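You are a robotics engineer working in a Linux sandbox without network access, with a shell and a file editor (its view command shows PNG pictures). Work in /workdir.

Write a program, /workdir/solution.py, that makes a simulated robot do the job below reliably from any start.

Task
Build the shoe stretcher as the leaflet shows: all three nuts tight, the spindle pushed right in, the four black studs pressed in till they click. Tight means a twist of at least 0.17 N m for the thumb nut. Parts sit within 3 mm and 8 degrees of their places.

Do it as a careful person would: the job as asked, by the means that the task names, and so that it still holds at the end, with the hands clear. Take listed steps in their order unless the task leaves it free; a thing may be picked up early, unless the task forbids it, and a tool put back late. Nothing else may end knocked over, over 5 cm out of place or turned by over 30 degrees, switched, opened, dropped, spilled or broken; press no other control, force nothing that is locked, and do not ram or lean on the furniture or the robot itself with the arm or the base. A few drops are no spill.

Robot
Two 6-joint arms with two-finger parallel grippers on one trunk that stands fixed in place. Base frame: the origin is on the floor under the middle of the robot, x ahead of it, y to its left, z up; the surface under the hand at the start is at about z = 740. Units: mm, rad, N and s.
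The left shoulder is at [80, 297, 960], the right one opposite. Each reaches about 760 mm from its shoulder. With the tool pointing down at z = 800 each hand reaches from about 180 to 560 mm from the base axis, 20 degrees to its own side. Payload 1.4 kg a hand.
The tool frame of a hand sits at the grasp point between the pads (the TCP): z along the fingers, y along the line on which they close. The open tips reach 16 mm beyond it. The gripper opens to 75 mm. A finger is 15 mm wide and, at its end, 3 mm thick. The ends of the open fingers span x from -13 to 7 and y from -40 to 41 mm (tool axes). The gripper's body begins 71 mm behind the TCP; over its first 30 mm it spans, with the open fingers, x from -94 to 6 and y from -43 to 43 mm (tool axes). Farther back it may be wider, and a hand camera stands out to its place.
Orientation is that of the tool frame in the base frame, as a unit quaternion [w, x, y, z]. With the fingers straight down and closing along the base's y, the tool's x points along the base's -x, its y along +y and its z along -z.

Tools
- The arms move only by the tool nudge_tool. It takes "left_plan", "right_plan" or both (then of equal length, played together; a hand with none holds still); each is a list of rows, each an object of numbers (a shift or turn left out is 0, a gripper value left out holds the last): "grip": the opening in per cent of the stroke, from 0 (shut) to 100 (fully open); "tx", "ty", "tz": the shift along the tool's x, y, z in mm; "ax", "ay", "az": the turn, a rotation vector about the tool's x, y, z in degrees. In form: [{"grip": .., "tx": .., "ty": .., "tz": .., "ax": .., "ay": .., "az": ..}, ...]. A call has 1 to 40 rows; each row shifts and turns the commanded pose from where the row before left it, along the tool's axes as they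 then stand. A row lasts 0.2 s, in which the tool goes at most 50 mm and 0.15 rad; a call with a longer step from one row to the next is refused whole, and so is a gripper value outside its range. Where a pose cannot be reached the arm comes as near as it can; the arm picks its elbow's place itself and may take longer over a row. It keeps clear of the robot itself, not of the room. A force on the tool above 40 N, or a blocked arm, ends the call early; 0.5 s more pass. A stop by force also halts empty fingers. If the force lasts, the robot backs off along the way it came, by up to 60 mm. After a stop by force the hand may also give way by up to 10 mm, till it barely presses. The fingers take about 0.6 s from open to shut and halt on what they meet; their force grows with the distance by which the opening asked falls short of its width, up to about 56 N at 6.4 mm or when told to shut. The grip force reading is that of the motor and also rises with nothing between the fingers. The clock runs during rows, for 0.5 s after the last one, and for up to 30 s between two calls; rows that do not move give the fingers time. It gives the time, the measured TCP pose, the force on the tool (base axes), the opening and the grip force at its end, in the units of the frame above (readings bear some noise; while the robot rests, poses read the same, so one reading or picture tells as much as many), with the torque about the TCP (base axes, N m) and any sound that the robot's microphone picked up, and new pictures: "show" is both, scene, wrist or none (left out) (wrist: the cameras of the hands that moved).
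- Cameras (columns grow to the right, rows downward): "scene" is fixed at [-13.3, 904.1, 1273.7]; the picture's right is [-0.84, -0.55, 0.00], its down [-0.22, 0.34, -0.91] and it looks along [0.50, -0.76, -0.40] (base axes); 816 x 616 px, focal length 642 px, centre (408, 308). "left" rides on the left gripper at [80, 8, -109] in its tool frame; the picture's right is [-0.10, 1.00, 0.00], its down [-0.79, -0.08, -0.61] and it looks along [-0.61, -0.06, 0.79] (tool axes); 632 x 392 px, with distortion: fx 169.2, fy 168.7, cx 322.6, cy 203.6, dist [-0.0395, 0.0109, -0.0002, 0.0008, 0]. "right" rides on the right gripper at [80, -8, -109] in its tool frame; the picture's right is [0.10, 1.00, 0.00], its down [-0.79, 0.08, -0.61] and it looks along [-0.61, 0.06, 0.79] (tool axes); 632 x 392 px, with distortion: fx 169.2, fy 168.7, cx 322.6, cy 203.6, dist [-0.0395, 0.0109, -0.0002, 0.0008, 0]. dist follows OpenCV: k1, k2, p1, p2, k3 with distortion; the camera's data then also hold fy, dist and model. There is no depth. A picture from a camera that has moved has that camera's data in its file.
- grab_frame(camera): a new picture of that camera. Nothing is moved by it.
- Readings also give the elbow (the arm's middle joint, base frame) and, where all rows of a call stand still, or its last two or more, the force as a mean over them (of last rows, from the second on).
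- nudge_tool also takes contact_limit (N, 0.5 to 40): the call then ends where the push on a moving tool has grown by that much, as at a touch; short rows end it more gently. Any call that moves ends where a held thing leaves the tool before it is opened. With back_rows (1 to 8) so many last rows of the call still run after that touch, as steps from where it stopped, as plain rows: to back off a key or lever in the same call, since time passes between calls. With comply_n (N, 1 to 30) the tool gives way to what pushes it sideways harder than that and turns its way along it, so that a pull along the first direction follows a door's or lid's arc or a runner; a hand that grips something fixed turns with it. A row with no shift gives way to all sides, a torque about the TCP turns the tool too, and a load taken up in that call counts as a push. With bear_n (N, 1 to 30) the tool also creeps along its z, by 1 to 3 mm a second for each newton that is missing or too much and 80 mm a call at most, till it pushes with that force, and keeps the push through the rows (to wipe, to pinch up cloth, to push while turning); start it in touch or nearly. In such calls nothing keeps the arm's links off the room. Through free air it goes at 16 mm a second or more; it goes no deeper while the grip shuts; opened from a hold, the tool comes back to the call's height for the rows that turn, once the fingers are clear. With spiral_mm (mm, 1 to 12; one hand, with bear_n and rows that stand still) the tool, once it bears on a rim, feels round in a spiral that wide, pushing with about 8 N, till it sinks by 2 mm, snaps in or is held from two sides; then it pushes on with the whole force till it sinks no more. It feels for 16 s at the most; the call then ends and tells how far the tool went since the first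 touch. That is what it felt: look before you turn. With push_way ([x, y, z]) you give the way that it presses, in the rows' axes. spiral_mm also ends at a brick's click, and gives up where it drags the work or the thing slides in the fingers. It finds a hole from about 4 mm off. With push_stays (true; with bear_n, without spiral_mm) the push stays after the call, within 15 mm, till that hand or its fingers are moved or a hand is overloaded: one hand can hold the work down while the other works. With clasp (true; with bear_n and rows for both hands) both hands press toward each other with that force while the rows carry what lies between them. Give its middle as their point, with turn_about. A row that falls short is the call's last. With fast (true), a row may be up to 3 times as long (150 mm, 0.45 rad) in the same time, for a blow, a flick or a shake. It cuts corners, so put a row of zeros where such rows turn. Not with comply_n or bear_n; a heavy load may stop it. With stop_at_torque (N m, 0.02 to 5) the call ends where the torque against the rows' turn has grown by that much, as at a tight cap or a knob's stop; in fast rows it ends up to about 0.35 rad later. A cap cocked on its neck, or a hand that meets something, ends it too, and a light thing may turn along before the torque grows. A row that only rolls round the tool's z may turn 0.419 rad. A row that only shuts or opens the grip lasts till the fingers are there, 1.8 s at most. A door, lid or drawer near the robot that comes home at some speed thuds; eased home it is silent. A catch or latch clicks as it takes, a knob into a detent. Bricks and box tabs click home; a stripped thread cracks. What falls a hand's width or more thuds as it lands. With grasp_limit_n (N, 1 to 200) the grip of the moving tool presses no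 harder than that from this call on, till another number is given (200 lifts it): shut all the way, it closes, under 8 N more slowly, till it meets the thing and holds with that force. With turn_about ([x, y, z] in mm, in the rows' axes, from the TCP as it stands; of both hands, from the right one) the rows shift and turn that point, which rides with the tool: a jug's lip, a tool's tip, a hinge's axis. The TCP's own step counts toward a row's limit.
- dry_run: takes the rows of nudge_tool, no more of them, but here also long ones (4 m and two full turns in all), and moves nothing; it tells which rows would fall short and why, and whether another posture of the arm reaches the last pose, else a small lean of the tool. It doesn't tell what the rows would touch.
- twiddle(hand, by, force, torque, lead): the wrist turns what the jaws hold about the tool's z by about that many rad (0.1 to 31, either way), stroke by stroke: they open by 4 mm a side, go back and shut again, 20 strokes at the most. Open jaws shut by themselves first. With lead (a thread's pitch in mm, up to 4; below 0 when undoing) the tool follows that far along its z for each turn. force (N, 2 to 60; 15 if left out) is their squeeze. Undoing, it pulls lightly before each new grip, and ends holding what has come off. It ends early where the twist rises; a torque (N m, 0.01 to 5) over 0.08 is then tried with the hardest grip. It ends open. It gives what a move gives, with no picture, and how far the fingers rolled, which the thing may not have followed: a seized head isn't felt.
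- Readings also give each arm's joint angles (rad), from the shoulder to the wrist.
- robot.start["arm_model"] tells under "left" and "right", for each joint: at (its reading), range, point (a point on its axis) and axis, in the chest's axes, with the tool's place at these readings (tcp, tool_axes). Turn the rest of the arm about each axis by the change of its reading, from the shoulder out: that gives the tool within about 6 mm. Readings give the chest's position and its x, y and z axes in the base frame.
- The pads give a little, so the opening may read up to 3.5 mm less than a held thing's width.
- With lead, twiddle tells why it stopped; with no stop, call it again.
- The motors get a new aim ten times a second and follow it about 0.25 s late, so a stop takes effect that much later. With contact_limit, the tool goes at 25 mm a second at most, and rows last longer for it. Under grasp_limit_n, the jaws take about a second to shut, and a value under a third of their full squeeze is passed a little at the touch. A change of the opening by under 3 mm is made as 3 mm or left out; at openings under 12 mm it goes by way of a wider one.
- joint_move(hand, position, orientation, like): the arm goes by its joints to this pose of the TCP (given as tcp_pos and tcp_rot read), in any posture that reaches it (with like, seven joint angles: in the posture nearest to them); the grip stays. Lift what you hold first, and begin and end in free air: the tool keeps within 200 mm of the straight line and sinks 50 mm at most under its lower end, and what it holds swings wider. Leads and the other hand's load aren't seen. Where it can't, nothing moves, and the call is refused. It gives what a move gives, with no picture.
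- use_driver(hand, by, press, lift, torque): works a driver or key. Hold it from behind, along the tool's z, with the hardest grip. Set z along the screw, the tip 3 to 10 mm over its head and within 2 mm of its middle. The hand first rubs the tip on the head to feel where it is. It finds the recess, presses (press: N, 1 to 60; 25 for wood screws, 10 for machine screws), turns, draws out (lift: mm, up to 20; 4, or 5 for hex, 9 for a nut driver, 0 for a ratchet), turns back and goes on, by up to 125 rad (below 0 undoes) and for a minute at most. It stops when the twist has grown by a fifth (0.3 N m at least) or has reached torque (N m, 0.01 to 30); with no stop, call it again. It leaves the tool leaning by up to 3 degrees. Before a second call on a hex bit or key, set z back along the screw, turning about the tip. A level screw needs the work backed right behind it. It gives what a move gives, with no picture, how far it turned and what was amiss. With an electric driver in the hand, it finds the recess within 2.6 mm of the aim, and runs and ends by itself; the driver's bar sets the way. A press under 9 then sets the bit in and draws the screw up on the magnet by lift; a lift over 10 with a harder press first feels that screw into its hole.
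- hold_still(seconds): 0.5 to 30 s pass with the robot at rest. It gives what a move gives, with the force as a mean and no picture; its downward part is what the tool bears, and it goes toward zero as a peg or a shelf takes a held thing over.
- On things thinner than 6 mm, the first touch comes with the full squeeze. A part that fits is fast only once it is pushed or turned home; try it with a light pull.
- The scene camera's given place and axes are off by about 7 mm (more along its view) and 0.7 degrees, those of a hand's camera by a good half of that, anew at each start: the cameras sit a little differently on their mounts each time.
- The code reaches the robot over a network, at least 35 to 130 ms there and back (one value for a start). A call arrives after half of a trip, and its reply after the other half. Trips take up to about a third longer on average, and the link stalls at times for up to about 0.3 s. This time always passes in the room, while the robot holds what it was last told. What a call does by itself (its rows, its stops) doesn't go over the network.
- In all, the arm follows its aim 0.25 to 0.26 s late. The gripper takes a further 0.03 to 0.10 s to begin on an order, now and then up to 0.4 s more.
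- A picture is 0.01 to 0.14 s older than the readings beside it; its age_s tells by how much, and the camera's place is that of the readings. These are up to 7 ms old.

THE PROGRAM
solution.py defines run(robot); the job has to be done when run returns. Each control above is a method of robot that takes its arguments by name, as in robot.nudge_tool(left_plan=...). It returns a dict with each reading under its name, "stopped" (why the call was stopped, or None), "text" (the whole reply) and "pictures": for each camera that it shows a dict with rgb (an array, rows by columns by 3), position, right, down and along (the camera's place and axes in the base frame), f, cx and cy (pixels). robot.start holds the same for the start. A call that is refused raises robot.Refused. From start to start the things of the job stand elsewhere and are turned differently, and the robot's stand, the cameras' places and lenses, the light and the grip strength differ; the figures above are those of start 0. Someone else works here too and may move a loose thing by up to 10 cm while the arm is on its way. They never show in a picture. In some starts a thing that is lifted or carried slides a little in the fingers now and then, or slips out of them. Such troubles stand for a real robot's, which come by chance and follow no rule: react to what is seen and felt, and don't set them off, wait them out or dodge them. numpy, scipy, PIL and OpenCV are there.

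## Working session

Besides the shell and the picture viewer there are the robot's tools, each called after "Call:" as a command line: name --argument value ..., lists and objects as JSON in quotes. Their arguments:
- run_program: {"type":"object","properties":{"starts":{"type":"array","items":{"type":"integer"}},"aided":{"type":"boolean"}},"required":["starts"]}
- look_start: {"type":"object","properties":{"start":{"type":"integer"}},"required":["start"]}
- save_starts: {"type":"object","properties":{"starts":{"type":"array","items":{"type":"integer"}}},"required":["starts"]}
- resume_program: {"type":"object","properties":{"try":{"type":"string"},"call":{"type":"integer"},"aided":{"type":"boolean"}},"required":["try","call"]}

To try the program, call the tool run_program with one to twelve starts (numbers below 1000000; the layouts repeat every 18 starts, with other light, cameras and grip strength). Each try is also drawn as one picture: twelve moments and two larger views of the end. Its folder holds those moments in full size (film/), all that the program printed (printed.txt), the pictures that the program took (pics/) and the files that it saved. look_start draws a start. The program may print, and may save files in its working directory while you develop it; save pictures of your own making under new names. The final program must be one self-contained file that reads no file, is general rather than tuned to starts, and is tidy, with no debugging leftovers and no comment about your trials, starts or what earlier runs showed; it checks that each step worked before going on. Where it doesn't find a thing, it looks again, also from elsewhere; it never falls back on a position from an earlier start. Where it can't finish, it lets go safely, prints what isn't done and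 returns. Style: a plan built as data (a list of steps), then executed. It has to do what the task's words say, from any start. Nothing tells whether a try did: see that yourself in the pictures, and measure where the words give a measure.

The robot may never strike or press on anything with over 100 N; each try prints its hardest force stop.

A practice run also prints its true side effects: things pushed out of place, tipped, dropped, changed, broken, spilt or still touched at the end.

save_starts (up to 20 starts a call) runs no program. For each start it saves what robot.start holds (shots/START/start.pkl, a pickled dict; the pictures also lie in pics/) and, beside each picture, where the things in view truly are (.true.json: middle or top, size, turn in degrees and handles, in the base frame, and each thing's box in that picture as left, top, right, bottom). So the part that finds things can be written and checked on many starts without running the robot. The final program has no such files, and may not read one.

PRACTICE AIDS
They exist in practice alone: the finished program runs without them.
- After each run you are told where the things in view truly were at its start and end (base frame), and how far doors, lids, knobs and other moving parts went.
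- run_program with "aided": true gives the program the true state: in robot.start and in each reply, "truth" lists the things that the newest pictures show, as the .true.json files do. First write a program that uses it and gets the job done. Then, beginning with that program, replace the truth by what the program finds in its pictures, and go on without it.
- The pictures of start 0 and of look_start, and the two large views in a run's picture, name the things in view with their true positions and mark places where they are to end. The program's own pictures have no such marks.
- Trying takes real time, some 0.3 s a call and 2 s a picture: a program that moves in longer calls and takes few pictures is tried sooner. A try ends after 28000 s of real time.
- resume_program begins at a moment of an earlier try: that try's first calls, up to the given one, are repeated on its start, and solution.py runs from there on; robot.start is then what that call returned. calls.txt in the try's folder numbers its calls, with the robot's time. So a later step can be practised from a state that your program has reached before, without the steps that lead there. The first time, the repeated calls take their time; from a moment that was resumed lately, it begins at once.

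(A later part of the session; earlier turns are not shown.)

```bash
cd /workdir/src; cat p6_plan.py; cat p7_hand.py
```

```text
# ---------------------------------------------------------------- planning

FINGER_PROBES = np.vstack([thin(FINGERS[1].points[FINGERS[1].points[:, 2] > -8], 5), thin(FINGERS[1].points, 16)])
BODY_PROBES = np.vstack([PALM.vertices, CAMERA.vertices, thin(np.vstack([PALM.points, CAMERA.points]), 36)])
PAD_PROBES = np.array([(x, 0, z) for z in range(-12, 16, 3) for x in np.linspace(7, -6.7 - 0.75 * (14.5 - z), 5)])
JOINT_MARGIN = np.array([0.1, 0.1, 0.08, 0.06, 0.06, 0.1])
HOVER, STOP_COST, FAR_COST = 45, 2.0, 8.0


def finger_probes(opening):
    one = FINGER_PROBES + np.asarray(opening)[..., None, None] * Y / 2
    return np.concatenate([one, one * (1, -1, 1)], axis=-2)


def carry_each(poses, points):
    return points @ poses[..., :3, :3].swapaxes(-1, -2) + poses[..., None, :3, 3]


class Terrain:
    """Height maps of the work area: as it is, and widened by a small and a large margin."""

    def __init__(self, bodies):
        chart = relief(bodies)
        self.charts = [chart, widen(chart, 2.5), widen(chart, 10)]

    def depth(self, margin, poses, points):
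        """How far the points, carried by each of the poses, reach into the terrain."""
        points = carry_each(poses, points)
        return (lookup(self.charts[margin], points) - points[..., 2]).max(-1)

    def cost(self, margin, tools, openings):
        """Infinite where the hand would touch something, and small where it would come close."""
        fingers = finger_probes(openings)
        blocked = (self.depth(margin, tools, fingers) > 0) | (self.depth(2, tools, BODY_PROBES) > -3)
        return np.where(blocked, np.inf, 0.4 * (self.depth(margin + 1, tools, fingers) > 0))


def reach_cost(arm, tools):
    """Infinite where the arm cannot take the tool or meets its own camera, and small where a joint is near its limit."""
    q = arm.joints_for(tools)
    slack = np.minimum(q - JOINT_LOW, JOINT_HIGH - q) - JOINT_MARGIN
    camera = carry_each(tools, CAMERA.balls[0][0][None])[..., 0, :] - arm_base(arm.side)
    upper = np.stack([np.cos(q[..., 0]) * np.sin(q[..., 1]), np.sin(q[..., 0]) * np.sin(q[..., 1]), np.cos(q[..., 1])], -1)
    room = norm(camera - upper * np.clip((camera * upper).sum(-1, keepdims=True), -60, UPPER_ARM))
    cost = 0.5 * (np.clip(1 - slack / 0.25, 0, 1) ** 2).sum(-1) + 24 * (1 - q[..., 2]).clip(0) ** 3
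    return np.where((slack.min(-1) < 0) | (room < 115), np.inf, cost)


def platform_gap(tools):
    """How far the body of the hand stays from the robot's own stand."""
    points = carry_each(tools, BODY_PROBES)
    return np.maximum(points[..., 0] - PLATFORM_EDGE, points[..., 2] - PLATFORM_TOP).min(-1)


@dataclass
class Pinch:
    """Where the fingers can close on a part: the point between them, and the direction in which they close.
    Held so, the part may fit into its seat. Near an end of the part, the fingers have to close squarely."""
    point: tuple
    across: np.ndarray
    width: float
    cost: float = 0.0
    fits: bool = True
    at_end: bool = False


def toe_pinches(side):
    return [Pinch((-53, 1.2 * side, 13), Y, 25.4, at_end=True), Pinch((-60, 0.8 * side, 14), Y, 24.6, 0.5, at_end=True),
            Pinch((-9, 4.3 * side, 25), Y, 27.7, 0.8, False), Pinch((22, -0.5 * side, 17), Y, 40.7, 0.4, False),
            Pinch((-30, -6 * side, 18.3), Z, 36.7, 0.8, False), Pinch((14, -8 * side, 16), Z, 32.3, 0.5, False)]


PINCHES = {
    "frame": [Pinch((27, 0, 40), Y, 53.8), Pinch((-3, 0, 3.3), Y, 17.9), Pinch((-50, 0, 3.3), Y, 17.9, 1.0)]
    + [Pinch((27, y, 40), spin(Z, yaw)[:3, 0], 5.8, 1.0) for y in (24, -24) for yaw in range(0, 180, 30)],
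    "left toe": toe_pinches(1),
    "right toe": toe_pinches(-1),
    "heel": [Pinch((0, 0, 20), X, 35.2), Pinch((6, 0, 20), Y, 49.2, 0.3)],
    "wedge": [Pinch((-5, 0, 34.2), Y, 23.6), Pinch((-5, 0, 24), Y, 23.6, 0, False), Pinch((0, 0, 24), X, 26.5, 0.5, False)],
    "bearing": [Pinch((0, 0, 26.6), Y, 19.6), Pinch((0, 0, 26.6), X, 21.6, 0.3),
                Pinch((0, 0, 15), Y, 19.6, 0, False), Pinch((0, 0, 15), X, 21.6, 0, False)]
    + [Pinch((x, 0, 24), Y, 19.6, 1.2, False) for x in (5, -5)] + [Pinch((0, y, 24), X, 21.6, 1.2, False) for y in (4, -4)],
    "link": [Pinch((0, 0, 3), X, 23.6), Pinch((0, 0, 3), Y, 63.8, 0.8)],
    "nut": [Pinch((0, 0, 10.5), Y, 22.6), Pinch((0, 0, 6.5), Y, 22.6, 0.5, False)],
    "stud": [Pinch((0, 0, 15.3), Y, 15.6), Pinch((0, 0, 10), Y, 15.6, 0.5, False)],
    "spindle": [Pinch((-15, 0, -2), Y, 7.7), Pinch((20, 0, -2), Y, 7.7, 0.5, False),
                Pinch((60, 0, -2), Y, 7.7, 1.5, False)],
}
HANDLES = {"spindle": [Pinch((-104, 0, -5), Y, 24.4)], "frame": PINCHES["frame"][1:3] + [Pinch((-30, 0, 3.3), Y, 17.9)]}
GRIP = [("tool", float, (4, 4)), ("square", float, (4, 4)), ("width", float), ("cost", float), ("fits", bool)]
SKEWS = list(itertools.product(range(-45, 46, 15), range(-30, 31, 15)))


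def combine(*choices):
    """All products of one pose from each list of (pose, cost) choices, with the sums of their costs."""
    poses, costs = np.eye(4)[None], np.zeros(1)
    for options in choices:
        poses = (poses[:, None] @ np.array([T for T, _ in options])).reshape(-1, 4, 4)
        costs = np.add.outer(costs, [cost for _, cost in options]).ravel()
    return poses, costs


def grips_on(kind, pinches, yaw=0, lean=0):
    """Tool poses in a part's axes. A skewed grip is turned and leant off the square one that it closes to."""
    shape, grips = SHAPES[kind], []
    twins = shape.twins()[:12] if shape.axis is Z else shape.twins() if shape.axis is X else [np.eye(4)]
    rest = ([(spin(Z, 0), 0), (spin(Z, 180), 0)], [(shift(z=-10), 0), (shift(z=-13.5), 0.6)])
    tilts = [(spin(Y, tilt), 0) for tilt in range(-180, 180, 10)]
    for pinch in pinches:
        at = [(twin @ pose(pinch.point), pinch.cost) for twin in twins]
        facing = [(pose(turn=Rotation.align_vectors([pinch.across], [Y])[0].as_matrix()) @ DOWN, 0)]
        square, _ = combine(at, facing, tilts, *rest)
        pads = carry_each(square, np.vstack([PAD_PROBES + s * (pinch.width / 2 + 1.5) * Y for s in (1, -1)]))
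        free = ~np.any([(pads @ planes[:, :3].T + planes[:, 3]).max(-1).min(-1) < 0 for planes in shape.planes], axis=0)
        tools, costs = combine(at, [(spin(Z, yaw), (yaw / 25) ** 2)], facing, tilts, [(spin(X, lean), (lean / 15) ** 2)], *rest)
        costs += pinch.at_end * (abs(yaw) + abs(lean))
        grips += [(tools[k], square[k], pinch.width, costs[k], pinch.fits) for k in np.flatnonzero(free)]
    return np.rec.array(grips, dtype=GRIP)


class Routes:
    """The ways to bring a thing to a goal, at once or by way of stops on the table.

    A goal is a list of poses that the thing passes in one grip; without goals, any stop will do that leaves it upright.
    A thing that is to be slid is taken by its handle and goes to its goal at once.
    """

    def __init__(self, job, thing, goals, slid=False):
        self.job, self.thing, self.goals, self.slid = job, thing, goals, slid
        self.terrain = job.terrain(but=thing)
        self.grips = grips_on(thing.kind, (HANDLES if slid else PINCHES)[thing.kind])

    def costs(self, T, grips, terrain, margin, spare, strict=30):
        """For each hand and each grip, the cost of holding the thing at a pose."""
        tools = T @ grips.tool
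        slant = np.arccos(np.clip(-tools[:, 2, 2], -1, 1)) / DEG
        costs = np.full((2, len(tools)), np.inf)
        use = np.flatnonzero(slant < 66)
        for k, hand in enumerate(self.job.hands):
            costs[k, use] = np.maximum(reach_cost(hand, tools[use]), reach_cost(hand, shift(z=30) @ tools[use]))
        use = np.flatnonzero(np.isfinite(costs).any(0))
        costs[:, use] += terrain.cost(margin, tools[use], np.minimum(grips.width[use] + spare, 75))
        return costs + 0.5 * (slant / strict) ** 2

    def to_goals(self, grips):
        """For each goal, hand and grip, the cost of finishing there."""
        if not self.goals:
            return np.full((1, 2, len(grips)), np.inf)
        strict = 30 if self.thing.kind == "frame" else 15
        costs = [np.max([self.costs(T, grips, self.terrain, 0, 7, strict) for T in goal], axis=0) for goal in self.goals]
        return np.where(grips.fits, costs, np.inf)

    def to_stops(self, grips):
        return np.array([self.costs(T, grips, self.terrain, 1, 14) for T in self.stops]) + self.stop_costs[:, None, None]

    @cached_property
    def free_places(self):
        shape, ups, as_is = self.thing.shape, LOOKS[self.thing.kind].rests, self.thing.pose()[2, :3]
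        ups = ups[:1] if as_is @ ups[0] > 0.8 else ups + (as_is,) * int(np.max(np.array(ups) @ as_is) < 0.98)
        room = np.minimum(room_in((self.terrain.charts[0] <= TABLE) & ~self.job.reserved), self.job.table - 15)
        spots, places = np.mgrid[260:540:10, -330:331:10].reshape(2, -1).T, []
        for (k, up), yaw in itertools.product(enumerate(ups), range(0, 360, 30)):
            rest = spin(Z, yaw) @ shape.lying(up)
            clear = lookup(room, spots[:, None] + thin(carry(rest, shape.probes)[:, :2], 8)).min(1)
            for anchor in ((420, 220), (420, -220), (340, 0)):
                best = np.argmax(np.minimum(clear, 40) - 0.15 * norm(spots - anchor) - 99 * (clear < 10))
                cost = max(0, 1 - clear[best] / 35) + (up is as_is) * (20 if self.thing.kind == "stud" else 3)
                if clear[best] >= 10:
                    places.append((shift(*spots[best], TABLE) @ rest, cost, k == 0))
        if not places:
            raise Trouble(f"there is no free place for the {self.thing.kind}")
        return [np.array(column) for column in zip(*places)]

    stops = property(lambda self: self.free_places[0])
    stop_costs = property(lambda self: self.free_places[1])

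    @cached_property
    def onward(self):
        """For each stop, the cost from there on; for each hand and grip, the same while it holds the thing."""
        at_stops, holding = self.to_stops(self.grips), self.to_goals(self.grips).min(0)
        for _ in range(3):
            from_stop = (at_stops + holding + self.grips.cost).min((1, 2)) + STOP_COST
            from_stop[self.free_places[2] & (not self.goals)] = 0
            holding = np.minimum(holding, (at_stops + from_stop[:, None, None]).min(0))
        return from_stop, holding

    def first(self):
        """The hand, the grip and the opening with which to begin."""
        T, terrain = self.thing.pose(), self.job.terrain()

        def best(grips, spares, later):
            costs = np.array([self.costs(T, grips, terrain, 1, spare) + 0.25 * k for k, spare in enumerate(spares)])
            costs += later + grips.cost
            for spare in range(6, max(spares), 10):
                costs[np.array(spares) > spare] += np.where(np.isinf(self.costs(T, grips, self.terrain, 0, spare)), np.inf, 0)
            k, side, index = np.unravel_index(np.argmin(costs + self.job.whim(costs.shape[1:])), costs.shape)
            return costs[k, side, index], self.job.hands[side], grips[index], min(grips.width[index] + spares[k], 75)

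        options = [best(self.grips, (24, 16, 10), self.to_goals(self.grips).min(0))]
        if options[0][0] > STOP_COST and not self.slid:
            options = [best(self.grips, (24, 16, 10), self.onward[1])]
            if options[0][0] > FAR_COST and not self.job.on_frame(self.thing):
                options += [best(grips_on(self.thing.kind, PINCHES[self.thing.kind], *skew), (50, 30), self.onward[1])
                            for skew in SKEWS]
        cost, *choice = min(options, key=lambda option: option[0])
        if np.isinf(cost):
            raise Trouble(f"there is no way to bring the {self.thing.kind}")
        return choice

    def next(self, hand):
        """Where to take the thing, as it now lies in the hand: a goal, or a stop with None for the goal."""
        held = np.rec.array([(inverse(self.thing.local),) * 2 + (hand.opening + 1, 0, hand.fits)], dtype=GRIP)
        side = self.job.hands.index(hand)
        direct = self.to_goals(held)[:, side, 0]
        if direct.min() > STOP_COST:
            by_stop = self.to_stops(held)[:, side, 0] + np.minimum(self.onward[0], 50)
            if by_stop.min() < direct.min():
                return None, self.stops[by_stop.argmin()]
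        if np.isinf(direct.min()):
            raise Trouble(f"there is nowhere to take the {self.thing.kind}")
        return self.goals[direct.argmin()], None


# ---------------------------------------------------------------- moving

ELBOW = 3


class Hand(Arm):
    """Moves one arm. Goals are true poses; the aim is the commanded pose, in the arm's own reckoning."""

    def __init__(self, world, name, robot):
        super().__init__(world, name)
        self.robot, self.load, self.fits, self.parked, self.creep, self.steady = robot, None, False, False, 0, True
        self.take_in(robot.start)
        self.read(robot.start)
        self.aim = self.reading
        self.find_mount(robot.start["pictures"][name])

    def take_in(self, reply):
        self.text, self.stopped = reply.get("text") or "", reply.get("stopped")
        self.joints = reply[f"{self.name}_joint angles"]

    def call(self, control, aim, **options):
        """Uses a control of the robot to get to an aim. False if the move was stopped or fell short."""
        try:
            reply = getattr(self.robot, control)(**options)
        except self.robot.Refused as refusal:
            raise Trouble(f"the robot refused a move: {refusal}") from None
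        elbow = self.joints[ELBOW]
        self.take_in(reply)
        for arm in self.world.arms:
            arm.read(reply)
        self.steady = self.joints[ELBOW] > 0.9 or abs(self.joints[ELBOW] - elbow) < 0.1
        for sound in re.findall(r"\b(snap|click|pop)", "".join(re.findall("heard.*", self.text))):
            self.world.clicked = sound != "pop"
        done = not self.stopped and "out of reach" not in self.text
        self.aim, self.creep = (aim, self.creep + 1) if done else (self.reading, np.inf)
        if self.load and ("left the tool" in self.text or self.opening < 1.5):
            raise Trouble(f"the {self.drop().kind} slipped out")
        if not done and control == "nudge_tool" and not self.stopped:
            self.reset_aim()
        return done

    def drop(self):
        """Notes that the hand no longer has its load."""
        thing, self.load = self.load, None
        self.world.lose(thing)
        return thing

    def reset_aim(self):
        """The command creeps from call to call and is only roughly known after a stop; a joint move sets it anew."""
        if self.creep > 4:
            with contextlib.suppress(Trouble):
                self.call("joint_move", self.aim, hand=self.name, position=self.aim[:3, 3].tolist(), like=list(self.joints),
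                          orientation=np.roll(Rotation.from_matrix(self.aim[:3, :3]).as_quat(), 1).tolist())
                self.creep = 0

    def rows(self, aims, pace, degrees_a_row):
        """Rows that lead through the aims, each with the aim at which it ends. A stretched arm is moved slowly."""
        here = self.aim
        for aim in aims:
            mm, degrees = gap_between(here, aim)
            qa, qb = (arm_joints(self.side, T, 0.2) for T in (here, aim))
            swing = max(np.abs(qb - qa)[:3].max() / (0.02 + pace / 350),
                        abs(np.log((qb[2] - STRAIGHT_ELBOW) / (qa[2] - STRAIGHT_ELBOW))) / 0.13)
            count, start = max(1, int(np.ceil(max(mm / pace, degrees / degrees_a_row, swing) - 1e-6))), here
            for k in range(1, count + 1):
                there = blend(start, aim, k / count)
                move = move_of(inverse(here) @ there) / np.repeat([DEG, 1], 3)
                yield dict(zip(("ax", "ay", "az", "tx", "ty", "tz"), move.round(4).tolist())), there
                here = there

    def drive(self, aims, pace, opening=None, **options):
        """Goes through aims at so many mm a row. False if it was stopped on the way."""
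        steps = list(self.rows(aims, pace, 24 if options.get("fast") else min(8.4, pace / 2)))
        if opening is not None:
            steps[0][0]["grip"] = float(np.clip(opening / 0.75, 0, 100))
        for first in range(0, len(steps), 40):
            part = steps[first:first + 40]
            if not self.call("nudge_tool", part[-1][1], **{f"{self.name}_plan": [row for row, _ in part]}, **options):
                return False
        return True

    def go(self, goals, pace, opening=None, force=(0, 0, 0), **options):
        return self.drive([self.reading_for(T, force) for T in goals], pace, opening, **options)

    def ease(self, goal, pace):
        """Goes on down to a goal, allowing for how far the tool now trails its command sideways."""
        lag = np.clip(self.aim[:3, 3] - self.reading[:3, 3], -2, 2) * (0.8, 0.8, 0)
        return self.drive([shift(*lag) @ self.reading_for(goal)], pace)

    def rise(self, mm, pace=14):
        self.drive([shift(z=mm) @ self.aim], pace)

    def grip(self, opening, **options):
        self.drive([self.aim], 1, opening, **options)

    def sweep(self, A, B):
        """Poses from A to B along which the joints turn evenly and the height changes evenly."""
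        qa, qb = arm_joints(self.side, A), arm_joints(self.side, B)
        count = int(max(np.abs(qb - qa).max() / 0.068, gap_between(A, B)[0] / 18)) + 1
        path = np.array([arm_chain(self.side, q)[6] for q in np.linspace(qa, qb, count + 1)])
        path[:, 2, 3] = np.linspace(A[2, 3], B[2, 3], count + 1)
        path[0], path[-1] = A, B
        return path

    def drawn_in(self, T):
        """The tool upright and near the shoulder, on the same bearing and with the same roll."""
        q = arm_joints(self.side, T)
        place = arm_base(self.side) + (360 * np.cos(q[0]), 360 * np.sin(q[0]), -110)
        return tool_pose(place, (q[0] + np.clip(q[5], -1.6, 1.6)) / DEG)

    def path_to(self, goal, terrain, opening, roundabout):
        """A path that keeps the hand and its load above the terrain, and above low things that it does not show."""
        here, paths = self.pose(), []
        margin, floor = (13, 32) if self.load else (24, 48)
        points = [finger_probes(opening), finger_probes(self.opening), BODY_PROBES]
        points += [carry(self.load.local, self.load.shape.laden(self.load.load()).probes)] if self.load else []
        points = np.vstack(points)
        for stations in ([here, self.drawn_in(here), self.drawn_in(goal), goal], [here, goal])[:2 - roundabout]:
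            path = np.vstack([self.sweep(A, B) for A, B in zip(stations, stations[1:])])
            needed = np.maximum(terrain.depth(2, path, points) + margin + 30 * bool(self.world.lost), 0)
            apart = np.abs(np.arange(len(path))[:, None] - np.arange(len(path)))
            low = TABLE + floor - carry_each(path, points)[..., 2].min(1)
            needed = np.maximum(needed, low * (np.minimum(apart[0], apart[-1]) > 2))
            lifts = (needed - 8 * np.maximum(apart - 2, 0)).max(1).clip(0)
            path[:, 2, 3] += lifts
            q = arm_joints(self.side, path)
            beyond = np.maximum(JOINT_LOW - q, q - JOINT_HIGH).clip(0).max()
            path = [path[0]] * (1 + (lifts[0] > 8)) + [*path[2:-1:2]] + [path[-1]] * (1 + (lifts[-1] > 8)) + [goal]
            paths.append((len(path) + lifts.max() / 5 + 500 * beyond, path))
        return min(paths, key=lambda entry: entry[0])[1]

    def travel(self, goal, terrain, opening=None):
        self.parked = False
        for attempt in range(3):
            self.reset_aim()
            path = self.path_to(goal, terrain, self.opening if opening is None else opening, attempt > 0)
            if self.go(path, 45, opening) or gap_between(self.pose(), goal)[0] < 12:
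                return
        raise Trouble(f"the {self.name} hand did not get to its goal")

    def snapshot(self):
        """A picture from the hand's camera. A stretched arm is first given time to come to rest."""
        if not self.steady:
            self.call("hold_still", self.aim, seconds=float(np.clip(5 * (1 - self.joints[ELBOW]), 0.5, 2.5)))
        return self.world.view(self, self.robot.grab_frame(camera=self.name)["pictures"][self.name])

    def look(self, *wanted):
        """Updates the things near the camera; tells for each wanted one whether it is about where it should be."""
        world, view = self.world, self.snapshot()
        near = [(norm(t.middle() - view.pose[:3, 3]), t) for t in world.things
                if t.kind in LOOKS and not t.holder and t not in wanted and view.inside(view.project(t.middle()))]
        for distance, thing in sorted(near, key=lambda entry: entry[0] / np.sqrt(entry[1].shape.radius))[:4]:
            if distance < 400:
                world.track(self, view, thing, ())
        for thing in wanted:
            thing.unsettle(thing.play(0.3, 0.5))
        self.view = view
        return [world.track(self, view, thing) for thing in wanted]
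```

```bash
cd /workdir/src; cat p0_head.py p1_shapes.py
```

```text
"""Builds the shoe stretcher.

The wrist cameras find the parts by fitting outline models to their pictures. The same fits
calibrate the arms and show how a part lies in the fingers. PLAN, at the end of the file, lists
the steps of the leaflet; each step is carried out, checked and, if need be, repeated.
Units are mm and rad; a pose is a 4x4 matrix.
"""
import contextlib
import copy
import itertools
import re
from dataclasses import dataclass
from functools import cached_property

import cv2
import numpy as np
from scipy.interpolate import PchipInterpolator
from scipy.spatial import ConvexHull, HalfspaceIntersection
from scipy.spatial.transform import Rotation

TABLE = 740.0
DEG = np.pi / 180
X, Y, Z = np.eye(3)


class Trouble(Exception):
    """A step did not go as intended and has to be begun again."""


# ---------------------------------------------------------------- poses

def unit(v):
    v = np.asarray(v, float)
    return v / np.maximum(np.linalg.norm(v, axis=-1, keepdims=True), 1e-12)


def norm(v):
    return np.linalg.norm(v, axis=-1)


def pose(place=(0, 0, 0), turn=None):
    """The pose at a place, turned by a rotation vector or matrix."""
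    T = np.eye(4)
    T[:3, 3] = place
    if turn is not None:
        turn = np.asarray(turn, float)
        T[:3, :3] = turn if turn.ndim == 2 else cv2.Rodrigues(turn)[0]
    return T


def shift(x=0.0, y=0.0, z=0.0):
    return pose((x, y, z))


def spin(axis, degrees, about=(0, 0, 0)):
    """A turn about an axis through a point."""
    T = pose(turn=np.asarray(axis) * degrees * DEG)
    T[:3, 3] = about - T[:3, :3] @ about
    return T


def flat(x, y, yaw=0.0, z=TABLE):
    return pose((x, y, z), Z * yaw * DEG)


def inverse(T):
    return pose(-T[:3, :3].T @ T[:3, 3], T[:3, :3].T)


def carry(T, points):
    return np.asarray(points, float) @ T[:3, :3].T + T[:3, 3]


def turn_of(T):
    return Rotation.from_matrix(T[:3, :3]).as_rotvec()


def yaw_of(T):
    return np.arctan2(T[1, 0], T[0, 0]) / DEG


def gap_between(A, B):
    """Distance in mm and angle in degrees between two poses."""
    return norm(A[:3, 3] - B[:3, 3]), norm(turn_of(inverse(A) @ B)) / DEG


def blend(A, B, share):
    T = A @ pose(turn=turn_of(inverse(A) @ B) * share)
    T[:3, 3] = A[:3, 3] + (B[:3, 3] - A[:3, 3]) * share
    return T


def nudge(move):
    """The pose of a small move, given as (turn, shift)."""
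    return pose(move[3:], move[:3])


def move_of(T):
    return np.r_[turn_of(T), T[:3, 3]]


def scatter(degrees, mm):
    """The covariance of a small move; each spread is one number or one for each axis."""
    return np.diag(np.r_[np.ones(3) * degrees * DEG, np.ones(3) * mm] ** 2)


def twist_map(T):
    """Maps a small (turn, shift) in the axes of T to one about the base origin."""
    M = np.kron(np.eye(2), T[:3, :3])
    M[3:, :3] = np.cross(T[:3, 3], T[:3, :3].T).T
    return M


# ---------------------------------------------------------------- shapes

BLUE, WOOD, BRASS, BLACK, RED, WHITE, STEEL, BARE, HOLE = range(9)


def thin(points, mm):
    return points[np.unique((points / mm).round(), axis=0, return_index=True)[1]]


def prism(corners, low, high):
    return [(x, y, z) for x, y in corners for z in (low, high)]


def box(x0, x1, y0, y1, low, high):
    return prism(itertools.product((x0, x1), (y0, y1)), low, high)


def lathe(profile, x=0.0, y=0.0, sides=24):
    """A round body from (radius, height) pairs."""
    angles = np.arange(sides) * 2 * np.pi / sides
    grow = np.cos(np.pi / sides) ** -0.5
    return [(x + r * grow * np.cos(a), y + r * grow * np.sin(a), z) for r, z in profile for a in angles]


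def lathe_x(profile, sides=24):
    return np.array(lathe(profile, sides=sides))[:, [2, 0, 1]]


def rounded(corners, radii, steps=6):
    corners, out = np.array(corners, float), []
    for i, (p, r) in enumerate(zip(corners, radii)):
        a, b = unit(corners[i - 1] - p), unit(corners[(i + 1) % len(corners)] - p)
        half = np.arccos(a @ b) / 2
        centre = p + unit(a + b) * r / np.sin(half)
        u, v = p + a * r / np.tan(half) - centre, p + b * r / np.tan(half) - centre
        out += [centre + unit(u * (1 - t) + v * t) * r for t in np.linspace(0, 1, steps)]
    return out


class Shape:
    """A union of convex solids with round marks on it, and sample points along its edges."""

    def __init__(self, solids, marks=(), step=1.5, crease=40, axis=None, twofold=False):
        self.axis, self.twofold = axis, twofold
        self.planes, self.corners, self.colours, rows = [], [], [], []
        for k, (points, colour) in enumerate(solids):
            hull = ConvexHull(np.array(points, float))
            self.planes.append(np.unique(hull.equations.round(5), axis=0))
            self.corners.append(hull.points[hull.vertices])
            self.colours.append(colour)
            rows += [(*row, colour, k) for row in self._edges(hull, step, crease)]
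        rows = np.array(rows)
        outside = np.ones(len(rows), bool)
        for (k, planes), normal in itertools.product(enumerate(self.planes), (rows[:, 6:9], rows[:, 9:12])):
            probe = rows[:, :3] + 0.15 * normal
            outside &= (rows[:, -1] == k) | ((probe @ planes[:, :3].T + planes[:, 3]).max(1) > 0.05)
        self._take(np.array([*rows[outside], *((*row, HOLE, -1) for mark in marks for row in self._mark(*mark))]))

    def _take(self, rows):
        self.rows = rows
        self.points, self.tangents, self.face_a, self.face_b = np.split(rows[:, :12], 4, axis=1)
        self.lengths, self.sharp, self.colour = rows[:, 12], rows[:, 13] > 0, rows[:, 14].astype(int)
        self.vertices = np.vstack(self.corners)
        self.middle = (self.vertices.min(0) + self.vertices.max(0)) / 2
        self.radius = norm(self.vertices - self.middle).max()
        self.balls = [(c.mean(0), norm(c - c.mean(0)).max()) for c in self.corners]
        self.probes = thin(self.points, 4)

    @staticmethod
    def _edges(hull, step, crease):
        normals = hull.equations[:, :3]
        for f, (triangle, neighbours) in enumerate(zip(hull.simplices, hull.neighbors)):
            for j, g in enumerate(neighbours):
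                bend = normals[f] @ normals[g]
                if g > f and bend < 1 - 1e-7:
                    a, b = hull.points[triangle[j - 2]], hull.points[triangle[j - 1]]
                    length = norm(b - a)
                    count = max(1, round(length / step))
                    for t in (np.arange(count) + 0.5) / count:
                        yield (*(a + t * (b - a)), *((b - a) / length), *normals[f], *normals[g],
                               length / count, bend < np.cos(crease * DEG))

    @staticmethod
    def _mark(centre, normal, radius):
        u = unit(np.cross(normal, (0.3, 0.5, 0.1)))
        count = round(2 * np.pi * radius)
        for a in np.arange(count) * 2 * np.pi / count:
            out = np.cos(a) * u + np.sin(a) * np.cross(normal, u)
            yield (*(centre + radius * out), *np.cross(normal, out), *normal, *out, 1.0, False)

    def laden(self, load):
        """This shape joined with others, given as (kind, pose) pairs."""
        if not load:
            return self
        whole, rows = copy.copy(self), [self.rows]
        for kind, T in load:
            part = SHAPES[kind]
            whole.planes = whole.planes + [planes @ inverse(T) for planes in part.planes]
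            whole.corners = whole.corners + [carry(T, corners) for corners in part.corners]
            whole.colours = whole.colours + part.colours
            rows.append(np.c_[carry(T, part.points), part.rows[:, 3:12] @ np.kron(np.eye(3), T[:3, :3].T),
                              part.rows[:, 12:]])
        whole._take(np.vstack(rows))
        return whole

    def hides(self, eye, points):
        """Which points lie behind this shape, seen from the eye."""
        far = norm(points - eye)
        rays, hidden = (points - eye) / far[:, None], np.zeros(len(points), bool)
        for planes, (centre, radius) in zip(self.planes, self.balls):
            along = rays @ (centre - eye)
            near = (centre - eye) @ (centre - eye) - along ** 2 < radius ** 2
            i = np.flatnonzero(near & (along - radius < far) & ~hidden)
            if len(i):
                slope = rays[i] @ planes[:, :3].T
                slope[np.abs(slope) < 1e-9] = 1e-9
                hit = -(planes[:, :3] @ eye + planes[:, 3] + 0.05) / slope
                enter, leave = np.where(slope < 0, hit, -1e9).max(1), np.where(slope > 0, hit, 1e9).min(1)
                hidden[i] = (enter < leave) & (enter < far[i] - 0.8) & (leave > 0)
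        return hidden

    def visible(self, eye):
        """The edge points seen from the eye, and which of them are on the silhouette."""
        to_eye = unit(eye - self.points)
        a, b = (to_eye * self.face_a).sum(1), (to_eye * self.face_b).sum(1)
        mark = self.colour == HOLE
        rim = (a * b < 0) & ~mark
        i = np.flatnonzero(rim | (self.sharp & (a > 0) & (b > 0)) | (mark & (a > 0.25)))
        i = i[~self.hides(eye, self.points[i])]
        return i, rim[i]

    def body_centre(self, colour):
        corners = np.vstack([corners for corners, c in zip(self.corners, self.colours) if c == colour])
        return (corners.min(0) + corners.max(0)) / 2

    def twins(self):
        """The turns that leave it as it is."""
        if self.axis is not None:
            return [spin(self.axis, angle) for angle in range(0, 360, 15)]
        return [spin(Z, angle) for angle in ((0, 180) if self.twofold else (0,))]

    def alike(self, A, B):
        """Of the poses that look the same as A, the nearest to B."""
        if self.axis is not None:
            *vector, scalar = Rotation.from_matrix(A[:3, :3].T @ B[:3, :3]).as_quat()
            return A @ spin(self.axis, 2 * np.arctan2(self.axis @ vector, scalar) / DEG)
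        return min((A @ twin for twin in self.twins()), key=lambda T: gap_between(T, B)[1])

    def lying(self, up):
        """Its pose on a level surface, with its middle over the origin and this direction of its own upward."""
        T = pose(turn=Rotation.align_vectors([Z], [unit(up)])[0].as_matrix())
        return shift(*-carry(T, self.middle)[:2], -carry(T, self.vertices)[:, 2].min()) @ T


def frame_shape():
    plate = rounded([(9.9, -30.9), (107.7, -23.9), (107.7, 23.9), (9.9, 30.9)], [6] * 4)
    pins = [(27, 24, 2.9, 50.6), (27, -24, 2.9, 50.6), (-90, 13.5, 2.9, 49.8), (-90, -13.5, 2.45, 14.9),
            (98, 16, 2.45, 8.9), (98, -16, 2.45, 8.9)]
    solids = [(box(-107.9, -73.1, -23.9, 23.9, 0, 3.5), BLUE), (box(-74, 11, -8.95, 8.95, 0, 3.5), BLUE),
              (prism(plate, 0, 3.5), BLUE)]
    return Shape(solids + [(lathe([(r, 2.5), (r, h - 0.6), (r - 0.6, h)], x, y, 16), STEEL) for x, y, r, h in pins])


TOE_HOLE = (-53.0, 2.0, 30.8)
TOE_SOCKETS = ((-8.0, 3.1, 34.9), (32.0, -5.9, 30.3))


def toe_shape(side):
    stations = (-66, -40, -10, 20, 40, 52, 60, 66)
    width = PchipInterpolator(stations, (30.2, 36.4, 39.6, 40.8, 35.3, 29.2, 21.7, 10.1))
    height = PchipInterpolator(stations, (34.9, 37.0, 35.1, 31.1, 27.6, 23.1, 17.9, 8.6))
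    points, inner = [], -20.9
    for x in (-66, -53, -40, -25, -10, 5, 20, 30, 40, 46, 52, 56, 60, 63, 66):
        w, h = width(x), height(x)
        points += [(x, inner, 0), (x, inner + 0.935 * w, 0)]
        points += [(x, inner + w * np.cos(a) ** 0.49, h * (0.07 + 0.93 * np.sin(a) ** 0.49))
                   for a in np.linspace(0, np.pi / 2, 9)]
    planes = np.unique(ConvexHull(points).equations.round(7), axis=0)
    solids = []
    for x0, x1, y0, top in ((-67, -37.3, -11.5, 30.8), (-41.4, -37.3, -17, 30.8), (-38.3, -22.8, -17, 50),
                            (-23.8, 6.5, -9.5, 50), (5.5, 70, inner, 50)):
        cuts = [[-1, 0, 0, x0], [1, 0, 0, -x1], [0, -1, 0, y0], [0, 0, 1, -top]]
        piece = HalfspaceIntersection(np.vstack([planes, cuts]), np.array([(x0 + x1) / 2, y0 + 2, 5.0]))
        solids.append((piece.intersections * [1, side, 1], WOOD))
    solids += [(lathe([(5.5, z - 6), (5.5, z)], x, side * y), BRASS) for x, y, z in TOE_SOCKETS]
    marks = [((x, side * y, z), Z, r) for (x, y, z), r in zip((TOE_HOLE, *TOE_SOCKETS), (3.35, 2.8, 2.8))]
    return Shape(solids, marks, crease=55)


def heel_shape():
    def section(e):
        corners = [(-17.4 + e, -24.6 + e), (17.8 - e, -24.6 + e), (17.8 - e, 24.6 - e), (-17.4 + e, 24.6 - e)]
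        return rounded(corners, [8.2 - e, 3 - e / 2, 3 - e / 2, 17.4 - e], 7)

    marks = [((2.1, 13.5, 33.2), Z, 3.3), ((-17.4, 0, 14.2), -X, 4.1), ((17.8, 0, 14.2), X, 4.1)]
    return Shape([(prism(section(0), 0, 31.7) + prism(section(1.5), 0, 33.2), WOOD)], marks, crease=50)


def finger_shape(side):
    def section(z, back, inner, outer):
        return [(7, 0, z), (7, side * outer, z), (back, side * inner, z), (back, side * max(outer * 0.7, inner + 0.5), z)]

    tip = section(14.5, -6.7, 0, 2.3) + [(x, side * y, 16) for x in (5.4, -4.7) for y in (0, 1.6)]
    middle = section(-11.6, -26.3, 0, 7)
    root = section(-44.5, -63.9, 5.3, 20.7) + section(-58, -63.9, 7.5, 26)
    return Shape([(tip + middle, BLACK), (middle + root, BLACK)], crease=179)


SHAPES = {
    "frame": frame_shape(),
    "left toe": toe_shape(1),
    "right toe": toe_shape(-1),
    "heel": heel_shape(),
    "wedge": Shape([(prism([(x, s * y) for x, y in ((-13.4, 11.8), (2, 11.8), (13.1, 5.9)) for s in (1, -1)],
                           0, 39.2), BLACK)], [((-13.4, 0, 14), -X, 4.5)]),
    "bearing": Shape([(box(-10.8, 10.8, -9.8, 9.8, 0, 29.6), BRASS)],
                     [((10.8 * s, 0, 14.3), s * X, 4.5) for s in (1, -1)], twofold=True),
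    "link": Shape([(box(-11.8, 11.8, -31.9, 31.9, 0, 3.6), STEEL)],
                  [((0, 24 * s, 3.6), Z, 3.55) for s in (1, -1)], twofold=True),
    "nut": Shape([(lathe([(10.3, 4.3), (11.3, 5.3), (11.3, 12.6), (10.3, 13.6)], sides=32), BRASS),
                  (lathe([(7.2, 0), (7.2, 5.3)]), BRASS)],
                 [((0, 0, 13.6), Z, 3.1), ((0, 0, 0), -Z, 3.1)], crease=50, axis=Z),
    "stud": Shape([(lathe([(7.8, 6), (7.8, 15), (6.3, 18.5), (4.1, 19.7)]), BLACK),
                   (lathe([(2.4, 0), (2.4, 7)], sides=12), BLACK)], crease=60, axis=Z),
    "spindle": Shape([(lathe_x([(3.85, -58.4), (3.85, 117.7), (2.1, 120.2)], 16), STEEL),
                      (lathe_x([(7.9, -57.4), (8.7, -74)]), RED),
                      (lathe_x([(8.7, -74), (12.3, -95), (11.9, -113), (6.9, -119.7)]), RED)],
                     crease=70, axis=X),
    "board": Shape([(box(-119.9, 119.9, -64.8, 64.8, 0, 7.2), WOOD)], step=3),
    "rack": Shape([(box(-75, 75, -19.85, 19.85, 0, 13.3), WOOD)], step=3, twofold=True),
    "leaflet": Shape([([(x, y + back, z) for x in (-210, 210) for y, z in ((0, 0), (135, 265)) for back in (0, 60)],
                       WHITE)], step=8),
}
FINGERS = {side: finger_shape(side) for side in (1, -1)}
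PALM = Shape([(box(-94, 12, -45, 45, -101, -70), BLACK), (box(-90, 12, -68, 68, -80, -58), BLACK),
              (lathe([(32, -100), (32, -260)], -44, 0, 8), BLACK)], step=10)
CAMERA = Shape([([(x, y, z) for x, z in ((94, -98), (66, -119), (82, -141), (110, -119)) for y in (-26, 26)], BLACK),
                (box(-12, 70, -14, 14, -142, -120), BLACK)], step=10)
SIX_WAYS = (Z, X, -X, Y, -Y, -Z)


@dataclass
class Look:
    """A thing's colour, and which of its directions may point up: in a steady rest, the usual one first, or aslant."""
    colour: int
    rests: tuple = (Z,)
    slants: tuple = ()


def toe_look(side):
    rolls = [(-0.1 * np.sin(roll) ** 3, -side * np.cos(roll), -np.sin(roll)) for roll in np.arange(0, 91, 18) * DEG]
    return Look(WOOD, (Z, X), ((0.09, side, 0), *rolls))


LOOKS = {
    "board": Look(WOOD),
    "frame": Look(BLUE),
    "rack": Look(WOOD),
    "left toe": toe_look(1),
    "right toe": toe_look(-1),
    "heel": Look(WOOD, SIX_WAYS),
    "wedge": Look(BLACK, SIX_WAYS[:2] + SIX_WAYS[3:], (-X, (-0.47, 0.88, 0), (-0.47, -0.88, 0))),
    "bearing": Look(BRASS, (Z, X, Y)),
    "nut": Look(BRASS, (Z, -Z, X), ((0.79, 0, 0.61),)),
    "stud": Look(BLACK, (X,), ((0.75, 0, 0.66), (0.55, 0, -0.84), -Z)),
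    "spindle": Look(RED, ((-0.04, 0, 1),)),
    "link": Look(STEEL),
}
COUNTS = {**dict.fromkeys(LOOKS, 1), "nut": 3, "stud": 4}
HOLDERS = {
    "frame": [],
    "board": [("link", flat(70.1, -16.8, 90, 18)), ("spindle", shift(-9, 44.4, 24))],
    "rack": [("stud", shift(x, 0, 8)) for x in (-54, -18, 18, 54)],
}
```

```bash
cd /workdir; ls runs | tail -15; cat dev/pic.py; cat src/hook.py; grep -n "link" runs/027_start49/trace.txt | head -40
```

```text
026_start2034
026_start2041
026_start2046
027_start18
027_start19
027_start20
027_start21
027_start23
027_start24
027_start27
027_start32
027_start43
027_start44
027_start48
027_start49
# usage: pic.py run n1 n2 ... [-c x0,y0,x1,y1] [-s scale] [-w cols]
import sys,cv2,numpy as np; sys.path.insert(0,'/workdir/dev'); import lg
a=sys.argv[1:]; opt={'-c':'190,60,450,260','-s':'2.4','-w':'2'}
for k in list(opt):
    if k in a: i=a.index(k); opt[k]=a[i+1]; del a[i:i+2]
x0,y0,x1,y1=map(int,opt['-c'].split(',')); sc=float(opt['-s']); ims=[]; L=None
for n in a:
    if '_' in n: L={e[0]:e for e in lg.load(n) if e[3].get('pictures')}; continue
    e=L[min(L,key=lambda m:abs(m-int(n)))]
    im=cv2.imdecode(list(e[3]['pictures'].values())[0]['rgb'],-1)[y0:y1,x0:x1,::-1]
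    im=cv2.resize(im,None,fx=sc,fy=sc,interpolation=cv2.INTER_CUBIC); cv2.putText(im,str(e[0]),(3,18),0,.6,(0,0,255),2); ims.append(im)
w=min(int(opt['-w']),len(ims)); ims+=[ims[0]*0]*(-len(ims)%w)
cv2.imwrite('/workdir/w/a.jpg',np.vstack([np.hstack(ims[i:i+w]) for i in range(0,len(ims),w)]),[1,90])
TR=open('trace.txt','a',buffering=1)
def tr(*a): print(*a,file=TR)
class Tap:
    def __init__(s,robot):
        s.robot=robot; s.start=robot.start; s.Refused=robot.Refused; s.n=0; s.last=robot.start; s.truth=list(robot.start.get('truth',[])); s.replay=getattr(robot,'__dict__',{}).get('replay')
        s.f=None if s.replay else open('log.pk','wb'); s.dump('start',{},robot.start)
    def dump(s,name,k,r):
        if s.f:
            r=dict(r); r['pictures']={c:{**p,'rgb':cv2.imencode('.png',np.asarray(p['rgb']),[16,1])[1]} for c,p in (r.get('pictures') or {}).items()}
            pickle.dump((s.n,name,k,r),s.f); s.f.flush()
    def __getattr__(s,name):
        def f(**k):
            try: r=getattr(s.robot,name)(**k)
            except s.Refused as e:
                s.n+=1; tr(f'#{s.n} REFUSED',name,e); s.dump(name,k,{'refused':str(e)}); raise
            s.n+=1; s.dump(name,k,r)
            if time.time()-T0>WALL and not s.replay: print('WALL LIMIT at',s.n); tr('WALL LIMIT'); raise Stop()
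            if 'left_tcp_pos' in r: s.last=r
            if r.get('truth'): s.truth=r['truth']
            ex=[l for l in r['text'].split('\n') if l.strip() and not any(l.startswith(k) for k in ['t:','left_','right_','chest','left joints allow','right joints allow'])]
            if ex and name!='grab_frame': tr('#%d'%s.n,name,' | '.join(ex)[:200])
            return r
        return f
def N(b): return '#%d'%(b.hands[0].robot.n if hasattr(b,'hands') else b.robot.n)
def wrap(cls,name,before=None,after=None):
    old=getattr(cls,name)
    def f(s,*a,**k):
        if before: before(s,*a,**k)
        r=old(s,*a,**k)
        if after: after(s,r,*a,**k)
        return r
    setattr(cls,name,f)
def overlay(h,view):
    w=h.world
    if os.environ.get('NOV'): return
    os.makedirs('v',exist_ok=True)
    cv2.imwrite('v/%04d.jpg'%h.robot.n,drawview(view,[(t.shape,t.pose()) for t in w.things if t.kind!='leaflet' and norm(t.middle()-view.pose[:3,3])<600],2,[b for a in w.arms for b in a.bodies()])[:560],[1,88])
def hstate(h): return f'F{h.force.round()} Mz{h.torque[2]:.2f} w{h.opening:.1f} lag{h.aim[:3,3]-h.reading[:3,3]}'
VIEWS=bool(os.environ.get('VIEWS'))
def miss(h,t):
    c=[u for u in h.robot.truth if NAMES.get(u['name'])==t.kind]
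    if not c or t is not h.load: return ''
    u=min(c,key=lambda u:norm(t.middle()-u['centre'])); T=t.pose()
    return ' (dz%.0f tilt%.0f/%.0f)'%(t.middle()[2]-u['centre'][2],np.arccos(min(abs(T[2,2]),1))/DEG if t.kind!='spindle' else np.arcsin(T[2,0])/DEG,u['tilt'])
def _looked(h,r,*wanted):
    tr(N(h),' look',h.name[0],' '.join(f'{t.kind}:{str(o)[0]}{t.score:.2f}'+miss(h,t) for t,o in zip(wanted,r)))
    if VIEWS or False in r: overlay(h,h.view)
wrap(Hand,'look',after=_looked)
def _observed(w,r,arm,view,kinds,fallen=False,area=None):
    tr(N(arm),' observe',kinds if len(kinds)<5 else 'all',fallen,' '.join(f'{t.kind[:5]}{t.score:.2f}' for t in w.things if t.kind in kinds and not t.holder))
    if VIEWS or len(kinds)<5: overlay(arm,view)
wrap(World,'observe',after=_observed)
def _chose(w,r,arm,view,t,poses,doubt,*a):
    tr(N(arm),' choose',t.kind,r,'%.2f'%t.score,'moved',move_of(inverse(poses[0])@t.pose())/np.repeat([DEG,1],3))
    if VIEWS or not r: overlay(arm,view)
wrap(World,'choose',after=_chose)
wrap(World,'lose',before=lambda w,t:tr(N(w.arms[0]),' LOST',t.kind,show(t.pose())))
wrap(Routes,'first',after=lambda s,r:tr(N(r[0]),'plan',s.thing.kind,show(s.thing.pose()),r[0].name,showtool(s.thing.pose()@r[1].tool),'skew%.0f'%gap_between(r[1].tool,r[1].square)[1],'w%.0f o%.0f'%(r[1].width,r[2])))
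wrap(Bench,'grasp',after=lambda b,r,h,t,g:tr(N(b),' grasped',t.kind,hstate(h),'off',(inverse(t.pose()@g.tool)@h.pose())[:3,3]))
wrap(Bench,'set_down',before=lambda b,h,T:tr(N(b),' set_down',h.load.kind,show(T)))
wrap(Bench,'choose_site',after=lambda b,r:tr(N(b),' site',show(r)))
wrap(Builder,'leave',after=lambda b,r,h,s,tw:tr(N(b),' left',s.kind,r,b.offset(b.occupant(s),s) if b.occupant(s) else None,'frame',show(b.frame().pose())))
wrap(Builder,'tap',after=lambda b,r,s:tr(N(b),' tapped',s.kind,r))
def _eased(h,r,goal,pace):
    b,seat=CUR.get('b'),CUR.get('seat')
    if seat and h.opening<2: tr(N(h),'  tip',carry(inverse(b.spot(seat)),carry(h.pose(),Z*16))-Z*SHAPES[seat.kind].vertices[:,2].max(),hstate(h))
wrap(Hand,'ease',after=_eased)
CUR={}
def _drove(h,r,aims,pace,opening=None,**k):
    b,seat=CUR.get('b'),CUR.get('seat')
    if pace<35 and seat and b.world.named('frame') and (h.load or (seat.kind=='nut' and 15<h.opening<25)):
        t=h.load or next((t for t in b.frame().riders() if t.kind==seat.kind and norm(b.offset(t,seat)[:2])<5),None)
        if t and t.kind==seat.kind and (norm(b.offset(t,seat)[:2])<15 or t.kind=='spindle'): tr(N(h),'   ',hstate(h),'off',b.offset(t,seat),'yaw%.0f'%yaw_of(h.pose()@DOWN))
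wrap(Hand,'drive',after=_drove)
class _P(pickle.Pickler):
    def persistent_id(s,o):
        if isinstance(o,Tap): return ('robot',)
        if isinstance(o,Shape):
            for k,v in SHAPES.items():
                if v is o: return ('shape',k)
        if isinstance(o,View): return ('none',)
        if isinstance(o,type) and globals().get(o.__name__) is o and o.__module__==Thing.__module__: return ('cls',o.__name__)
class _U(pickle.Unpickler):
    def persistent_load(s,p): return {'robot':lambda:s.robot,'shape':lambda:SHAPES[p[1]],'none':lambda:None,'cls':lambda:globals()[p[1]]}[p[0]]()
def _key(r): return '/workdir/w/ck/%.1f_%.1f_%.1f.pkl'%(r['t'],sum(r['left_tcp_pos']),sum(r['right_tcp_pos']))
def unpack(tap,name):
    u=_U(open(name,'rb')); u.robot=tap; tap.n,number,attempt,b=u.load(); return number,attempt,b
def carry_out(builder,name,operation,*details,first=0):
    tap=builder.hands[0].robot; CUR.update(b=builder,seat=details[0] if details else None)
    for builder.setbacks in range(first,ATTEMPTS):
        number=[s[0] for s in PLAN].index(name)
        tr(f'=== #{tap.n} t{tap.last["t"]:.0f} cpu{time.process_time():.0f}',name,builder.setbacks)
        if not tap.replay:
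            os.makedirs('ck',exist_ok=True)
            for fn in (_key(tap.last),'ck/%04d.pkl'%tap.n):
                with open(fn,'wb') as f: _P(f).dump((tap.n,number,builder.setbacks,builder))
        try:
            if builder.setbacks: builder.recover()
            operation(builder,*details); return True
        except (Trouble, ArithmeticError, LookupError, ValueError) as trouble:
            if not isinstance(trouble,Trouble):
                import traceback; tr('CRASH',traceback.format_exc()); print('CRASH')
            tr(N(builder),'SETBACK',trouble); print(N(builder),name,':',trouble)
    return False
def run(robot,ck=None):
    try: run_(robot,ck)
    except Stop: pass
    import resource; print('rss',resource.getrusage(resource.RUSAGE_SELF).ru_maxrss//1024,'wall',round(time.time()-T0))
def run_(robot,ck=None):
    tap=Tap(robot); number=attempt=0
    if not ck and tap.start['t']:
        num=lambda n:np.array(os.path.basename(n)[:-4].split('_'),float)
        ck='/workdir/w/ck/'+min(os.listdir('/workdir/w/ck'),key=lambda n:np.abs(num(n)-num(_key(tap.start))).sum()); print('restored',ck[14:],_key(tap.start)[14:])
    if ck: number,attempt,builder=unpack(tap,ck)
    else: builder=Builder(tap)
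    if START>=1000 and START<2000 and not ck: return drop_test(builder,tap)
    if START>=2000 and START<3000 and not ck: return far_test(builder,tap)
    for step in PLAN[number:STOP_AT]:
        if not carry_out(builder,*step,first=attempt): print('NOT DONE from',step[0]); break
        attempt=0
    else: print('ALL DONE')
    builder.withdraw(); print('t',tap.last['t'],'calls',tap.n,'cpu',round(time.process_time()))
STOP_AT=None; T0=time.time(); WALL=4500
class Stop(BaseException): pass
try: START=int(os.getcwd().split('_start')[-1])
except ValueError: START=-1
def far_test(b,tap):
    PLAN.append(('far',None)); carry_out(b,*PLAN[0])
    far=lambda:[t for t in b.world.things if t.kind in PARTS[1:] and not t.holder and min(norm((t.middle()-arm_base(s))[:2]) for s in (1,-1))>590]
    def fetch(b):
        b.put_away(); b.complete()
        while far():
            t=far()[0]; b.bring(lambda:b.nearest(t.kind,t.middle()),list); print('fetched',t.kind,tap.n); b.complete()
    print('ok' if carry_out(b,'far',fetch) else 'FAILED'); b.withdraw()
DROPS=[['link','stud','left toe','nut','wedge'],['spindle','nut','right toe','stud','link'],['heel','stud','bearing','link','left toe','nut']]
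def drop_test(b,tap):
    b.survey(); CUR.update(b=b,seat=None); rng=np.random.default_rng(START)
    for kind in DROPS[START%3]:
        tr(f'=== #{tap.n} t{tap.last["t"]:.0f} drop',kind); b.setbacks=0
        try:
            goal=lambda:[[flat(x,y,yaw,TABLE+40)] for x,y in((380,150),(380,-150)) for yaw in range(0,360,60)]
            h,g=b.bring(lambda:b.nearest(kind,np.array([350,0,740])),goal)
            stops=Routes(b,h.load,[]).stops; spot=stops[0][:3,3]; T=h.pose(); T[:3,3]=(*spot[:2],TABLE+65)
            T=T@spin(Y,rng.uniform(-25,25))@spin(X,rng.uniform(-15,15))
            b.move(h,T); h.drive([shift(*rng.normal(size=2)*12)@h.aim],40,h.opening+20)
            if h.load: h.drop()
        except Trouble as e: tr(N(b),'SETBACK',e)
        for b.setbacks in (1,2):
            with open('ck/%04d.pkl'%tap.n,'wb') as f: _P(f).dump((tap.n,0,0,b))
            try:
                b.recover(); lost=list(b.world.lost)
                b.complete(); t=b.nearest(kind,lost[0] if lost else np.array([350,0,740])); tr(N(b),'FOUND',kind,show(t.pose()),[(u['centre'],u['tilt']) for u in tap.truth if NAMES.get(u['name'])==kind])
                h,g=b.bring(lambda:b.nearest(kind,t.middle()),goal); tr(N(b),'RECOVERED',kind); print('recovered',kind)
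                if kind=='stud': b.move(h,flat(300,-420*h.side*-1,0,TABLE+5)@inverse(h.load.local)); t=h.load; b.let_go(h,10); b.world.forget(t); COUNTS[kind]-=1
                else: b.put_away()
                break
            except Trouble as e:
                tr(N(b),'SETBACK',e); print(kind,e)
                if 'not found' in str(e): COUNTS[kind]-=1; b.world.lost.clear(); break
    b.withdraw()
os.makedirs('ck',exist_ok=True)
145:=== #231 t420 cpu83 fit the link plate 0
146:#231 plan link [563. 136. 758.] y-3 left [563. 137. 771.] z[-0.  -0.2 -1. ] yaw87 skew0 w24 o48
147:#235  look l board:T0.67 link:T0.88
148:#237  look l link:T0.80
149:#239  grasped link F[-1. -0. -0.] Mz0.08 w25.2 lag[-0.5 -1.1  1.8] off [-1.8  1.   3. ]
150:#241  look l link:T0.65 (dz1 tilt2/2)
151:#241 SETBACK there is nowhere to take the link
152:=== #241 t435 cpu84 fit the link plate 1
153:#242 SETBACK there is nowhere to take the link
154:=== #242 t438 cpu85 fit the link plate 2
155:#243 SETBACK there is nowhere to take the link
156:=== #243 t440 cpu85 fit the link plate 3
157:#244 SETBACK there is nowhere to take the link
158:=== #244 t442 cpu85 fit the link plate 4
160:#246 SETBACK there is nowhere to take the link
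161:=== #246 t444 cpu85 fit the link plate 5
163:#248 SETBACK there is nowhere to take the link
164:=== #248 t447 cpu85 fit the link plate 6
166:#250 SETBACK there is nowhere to take the link
167:=== #250 t449 cpu86 fit the link plate 7
169:#252 SETBACK there is nowhere to take the link
```

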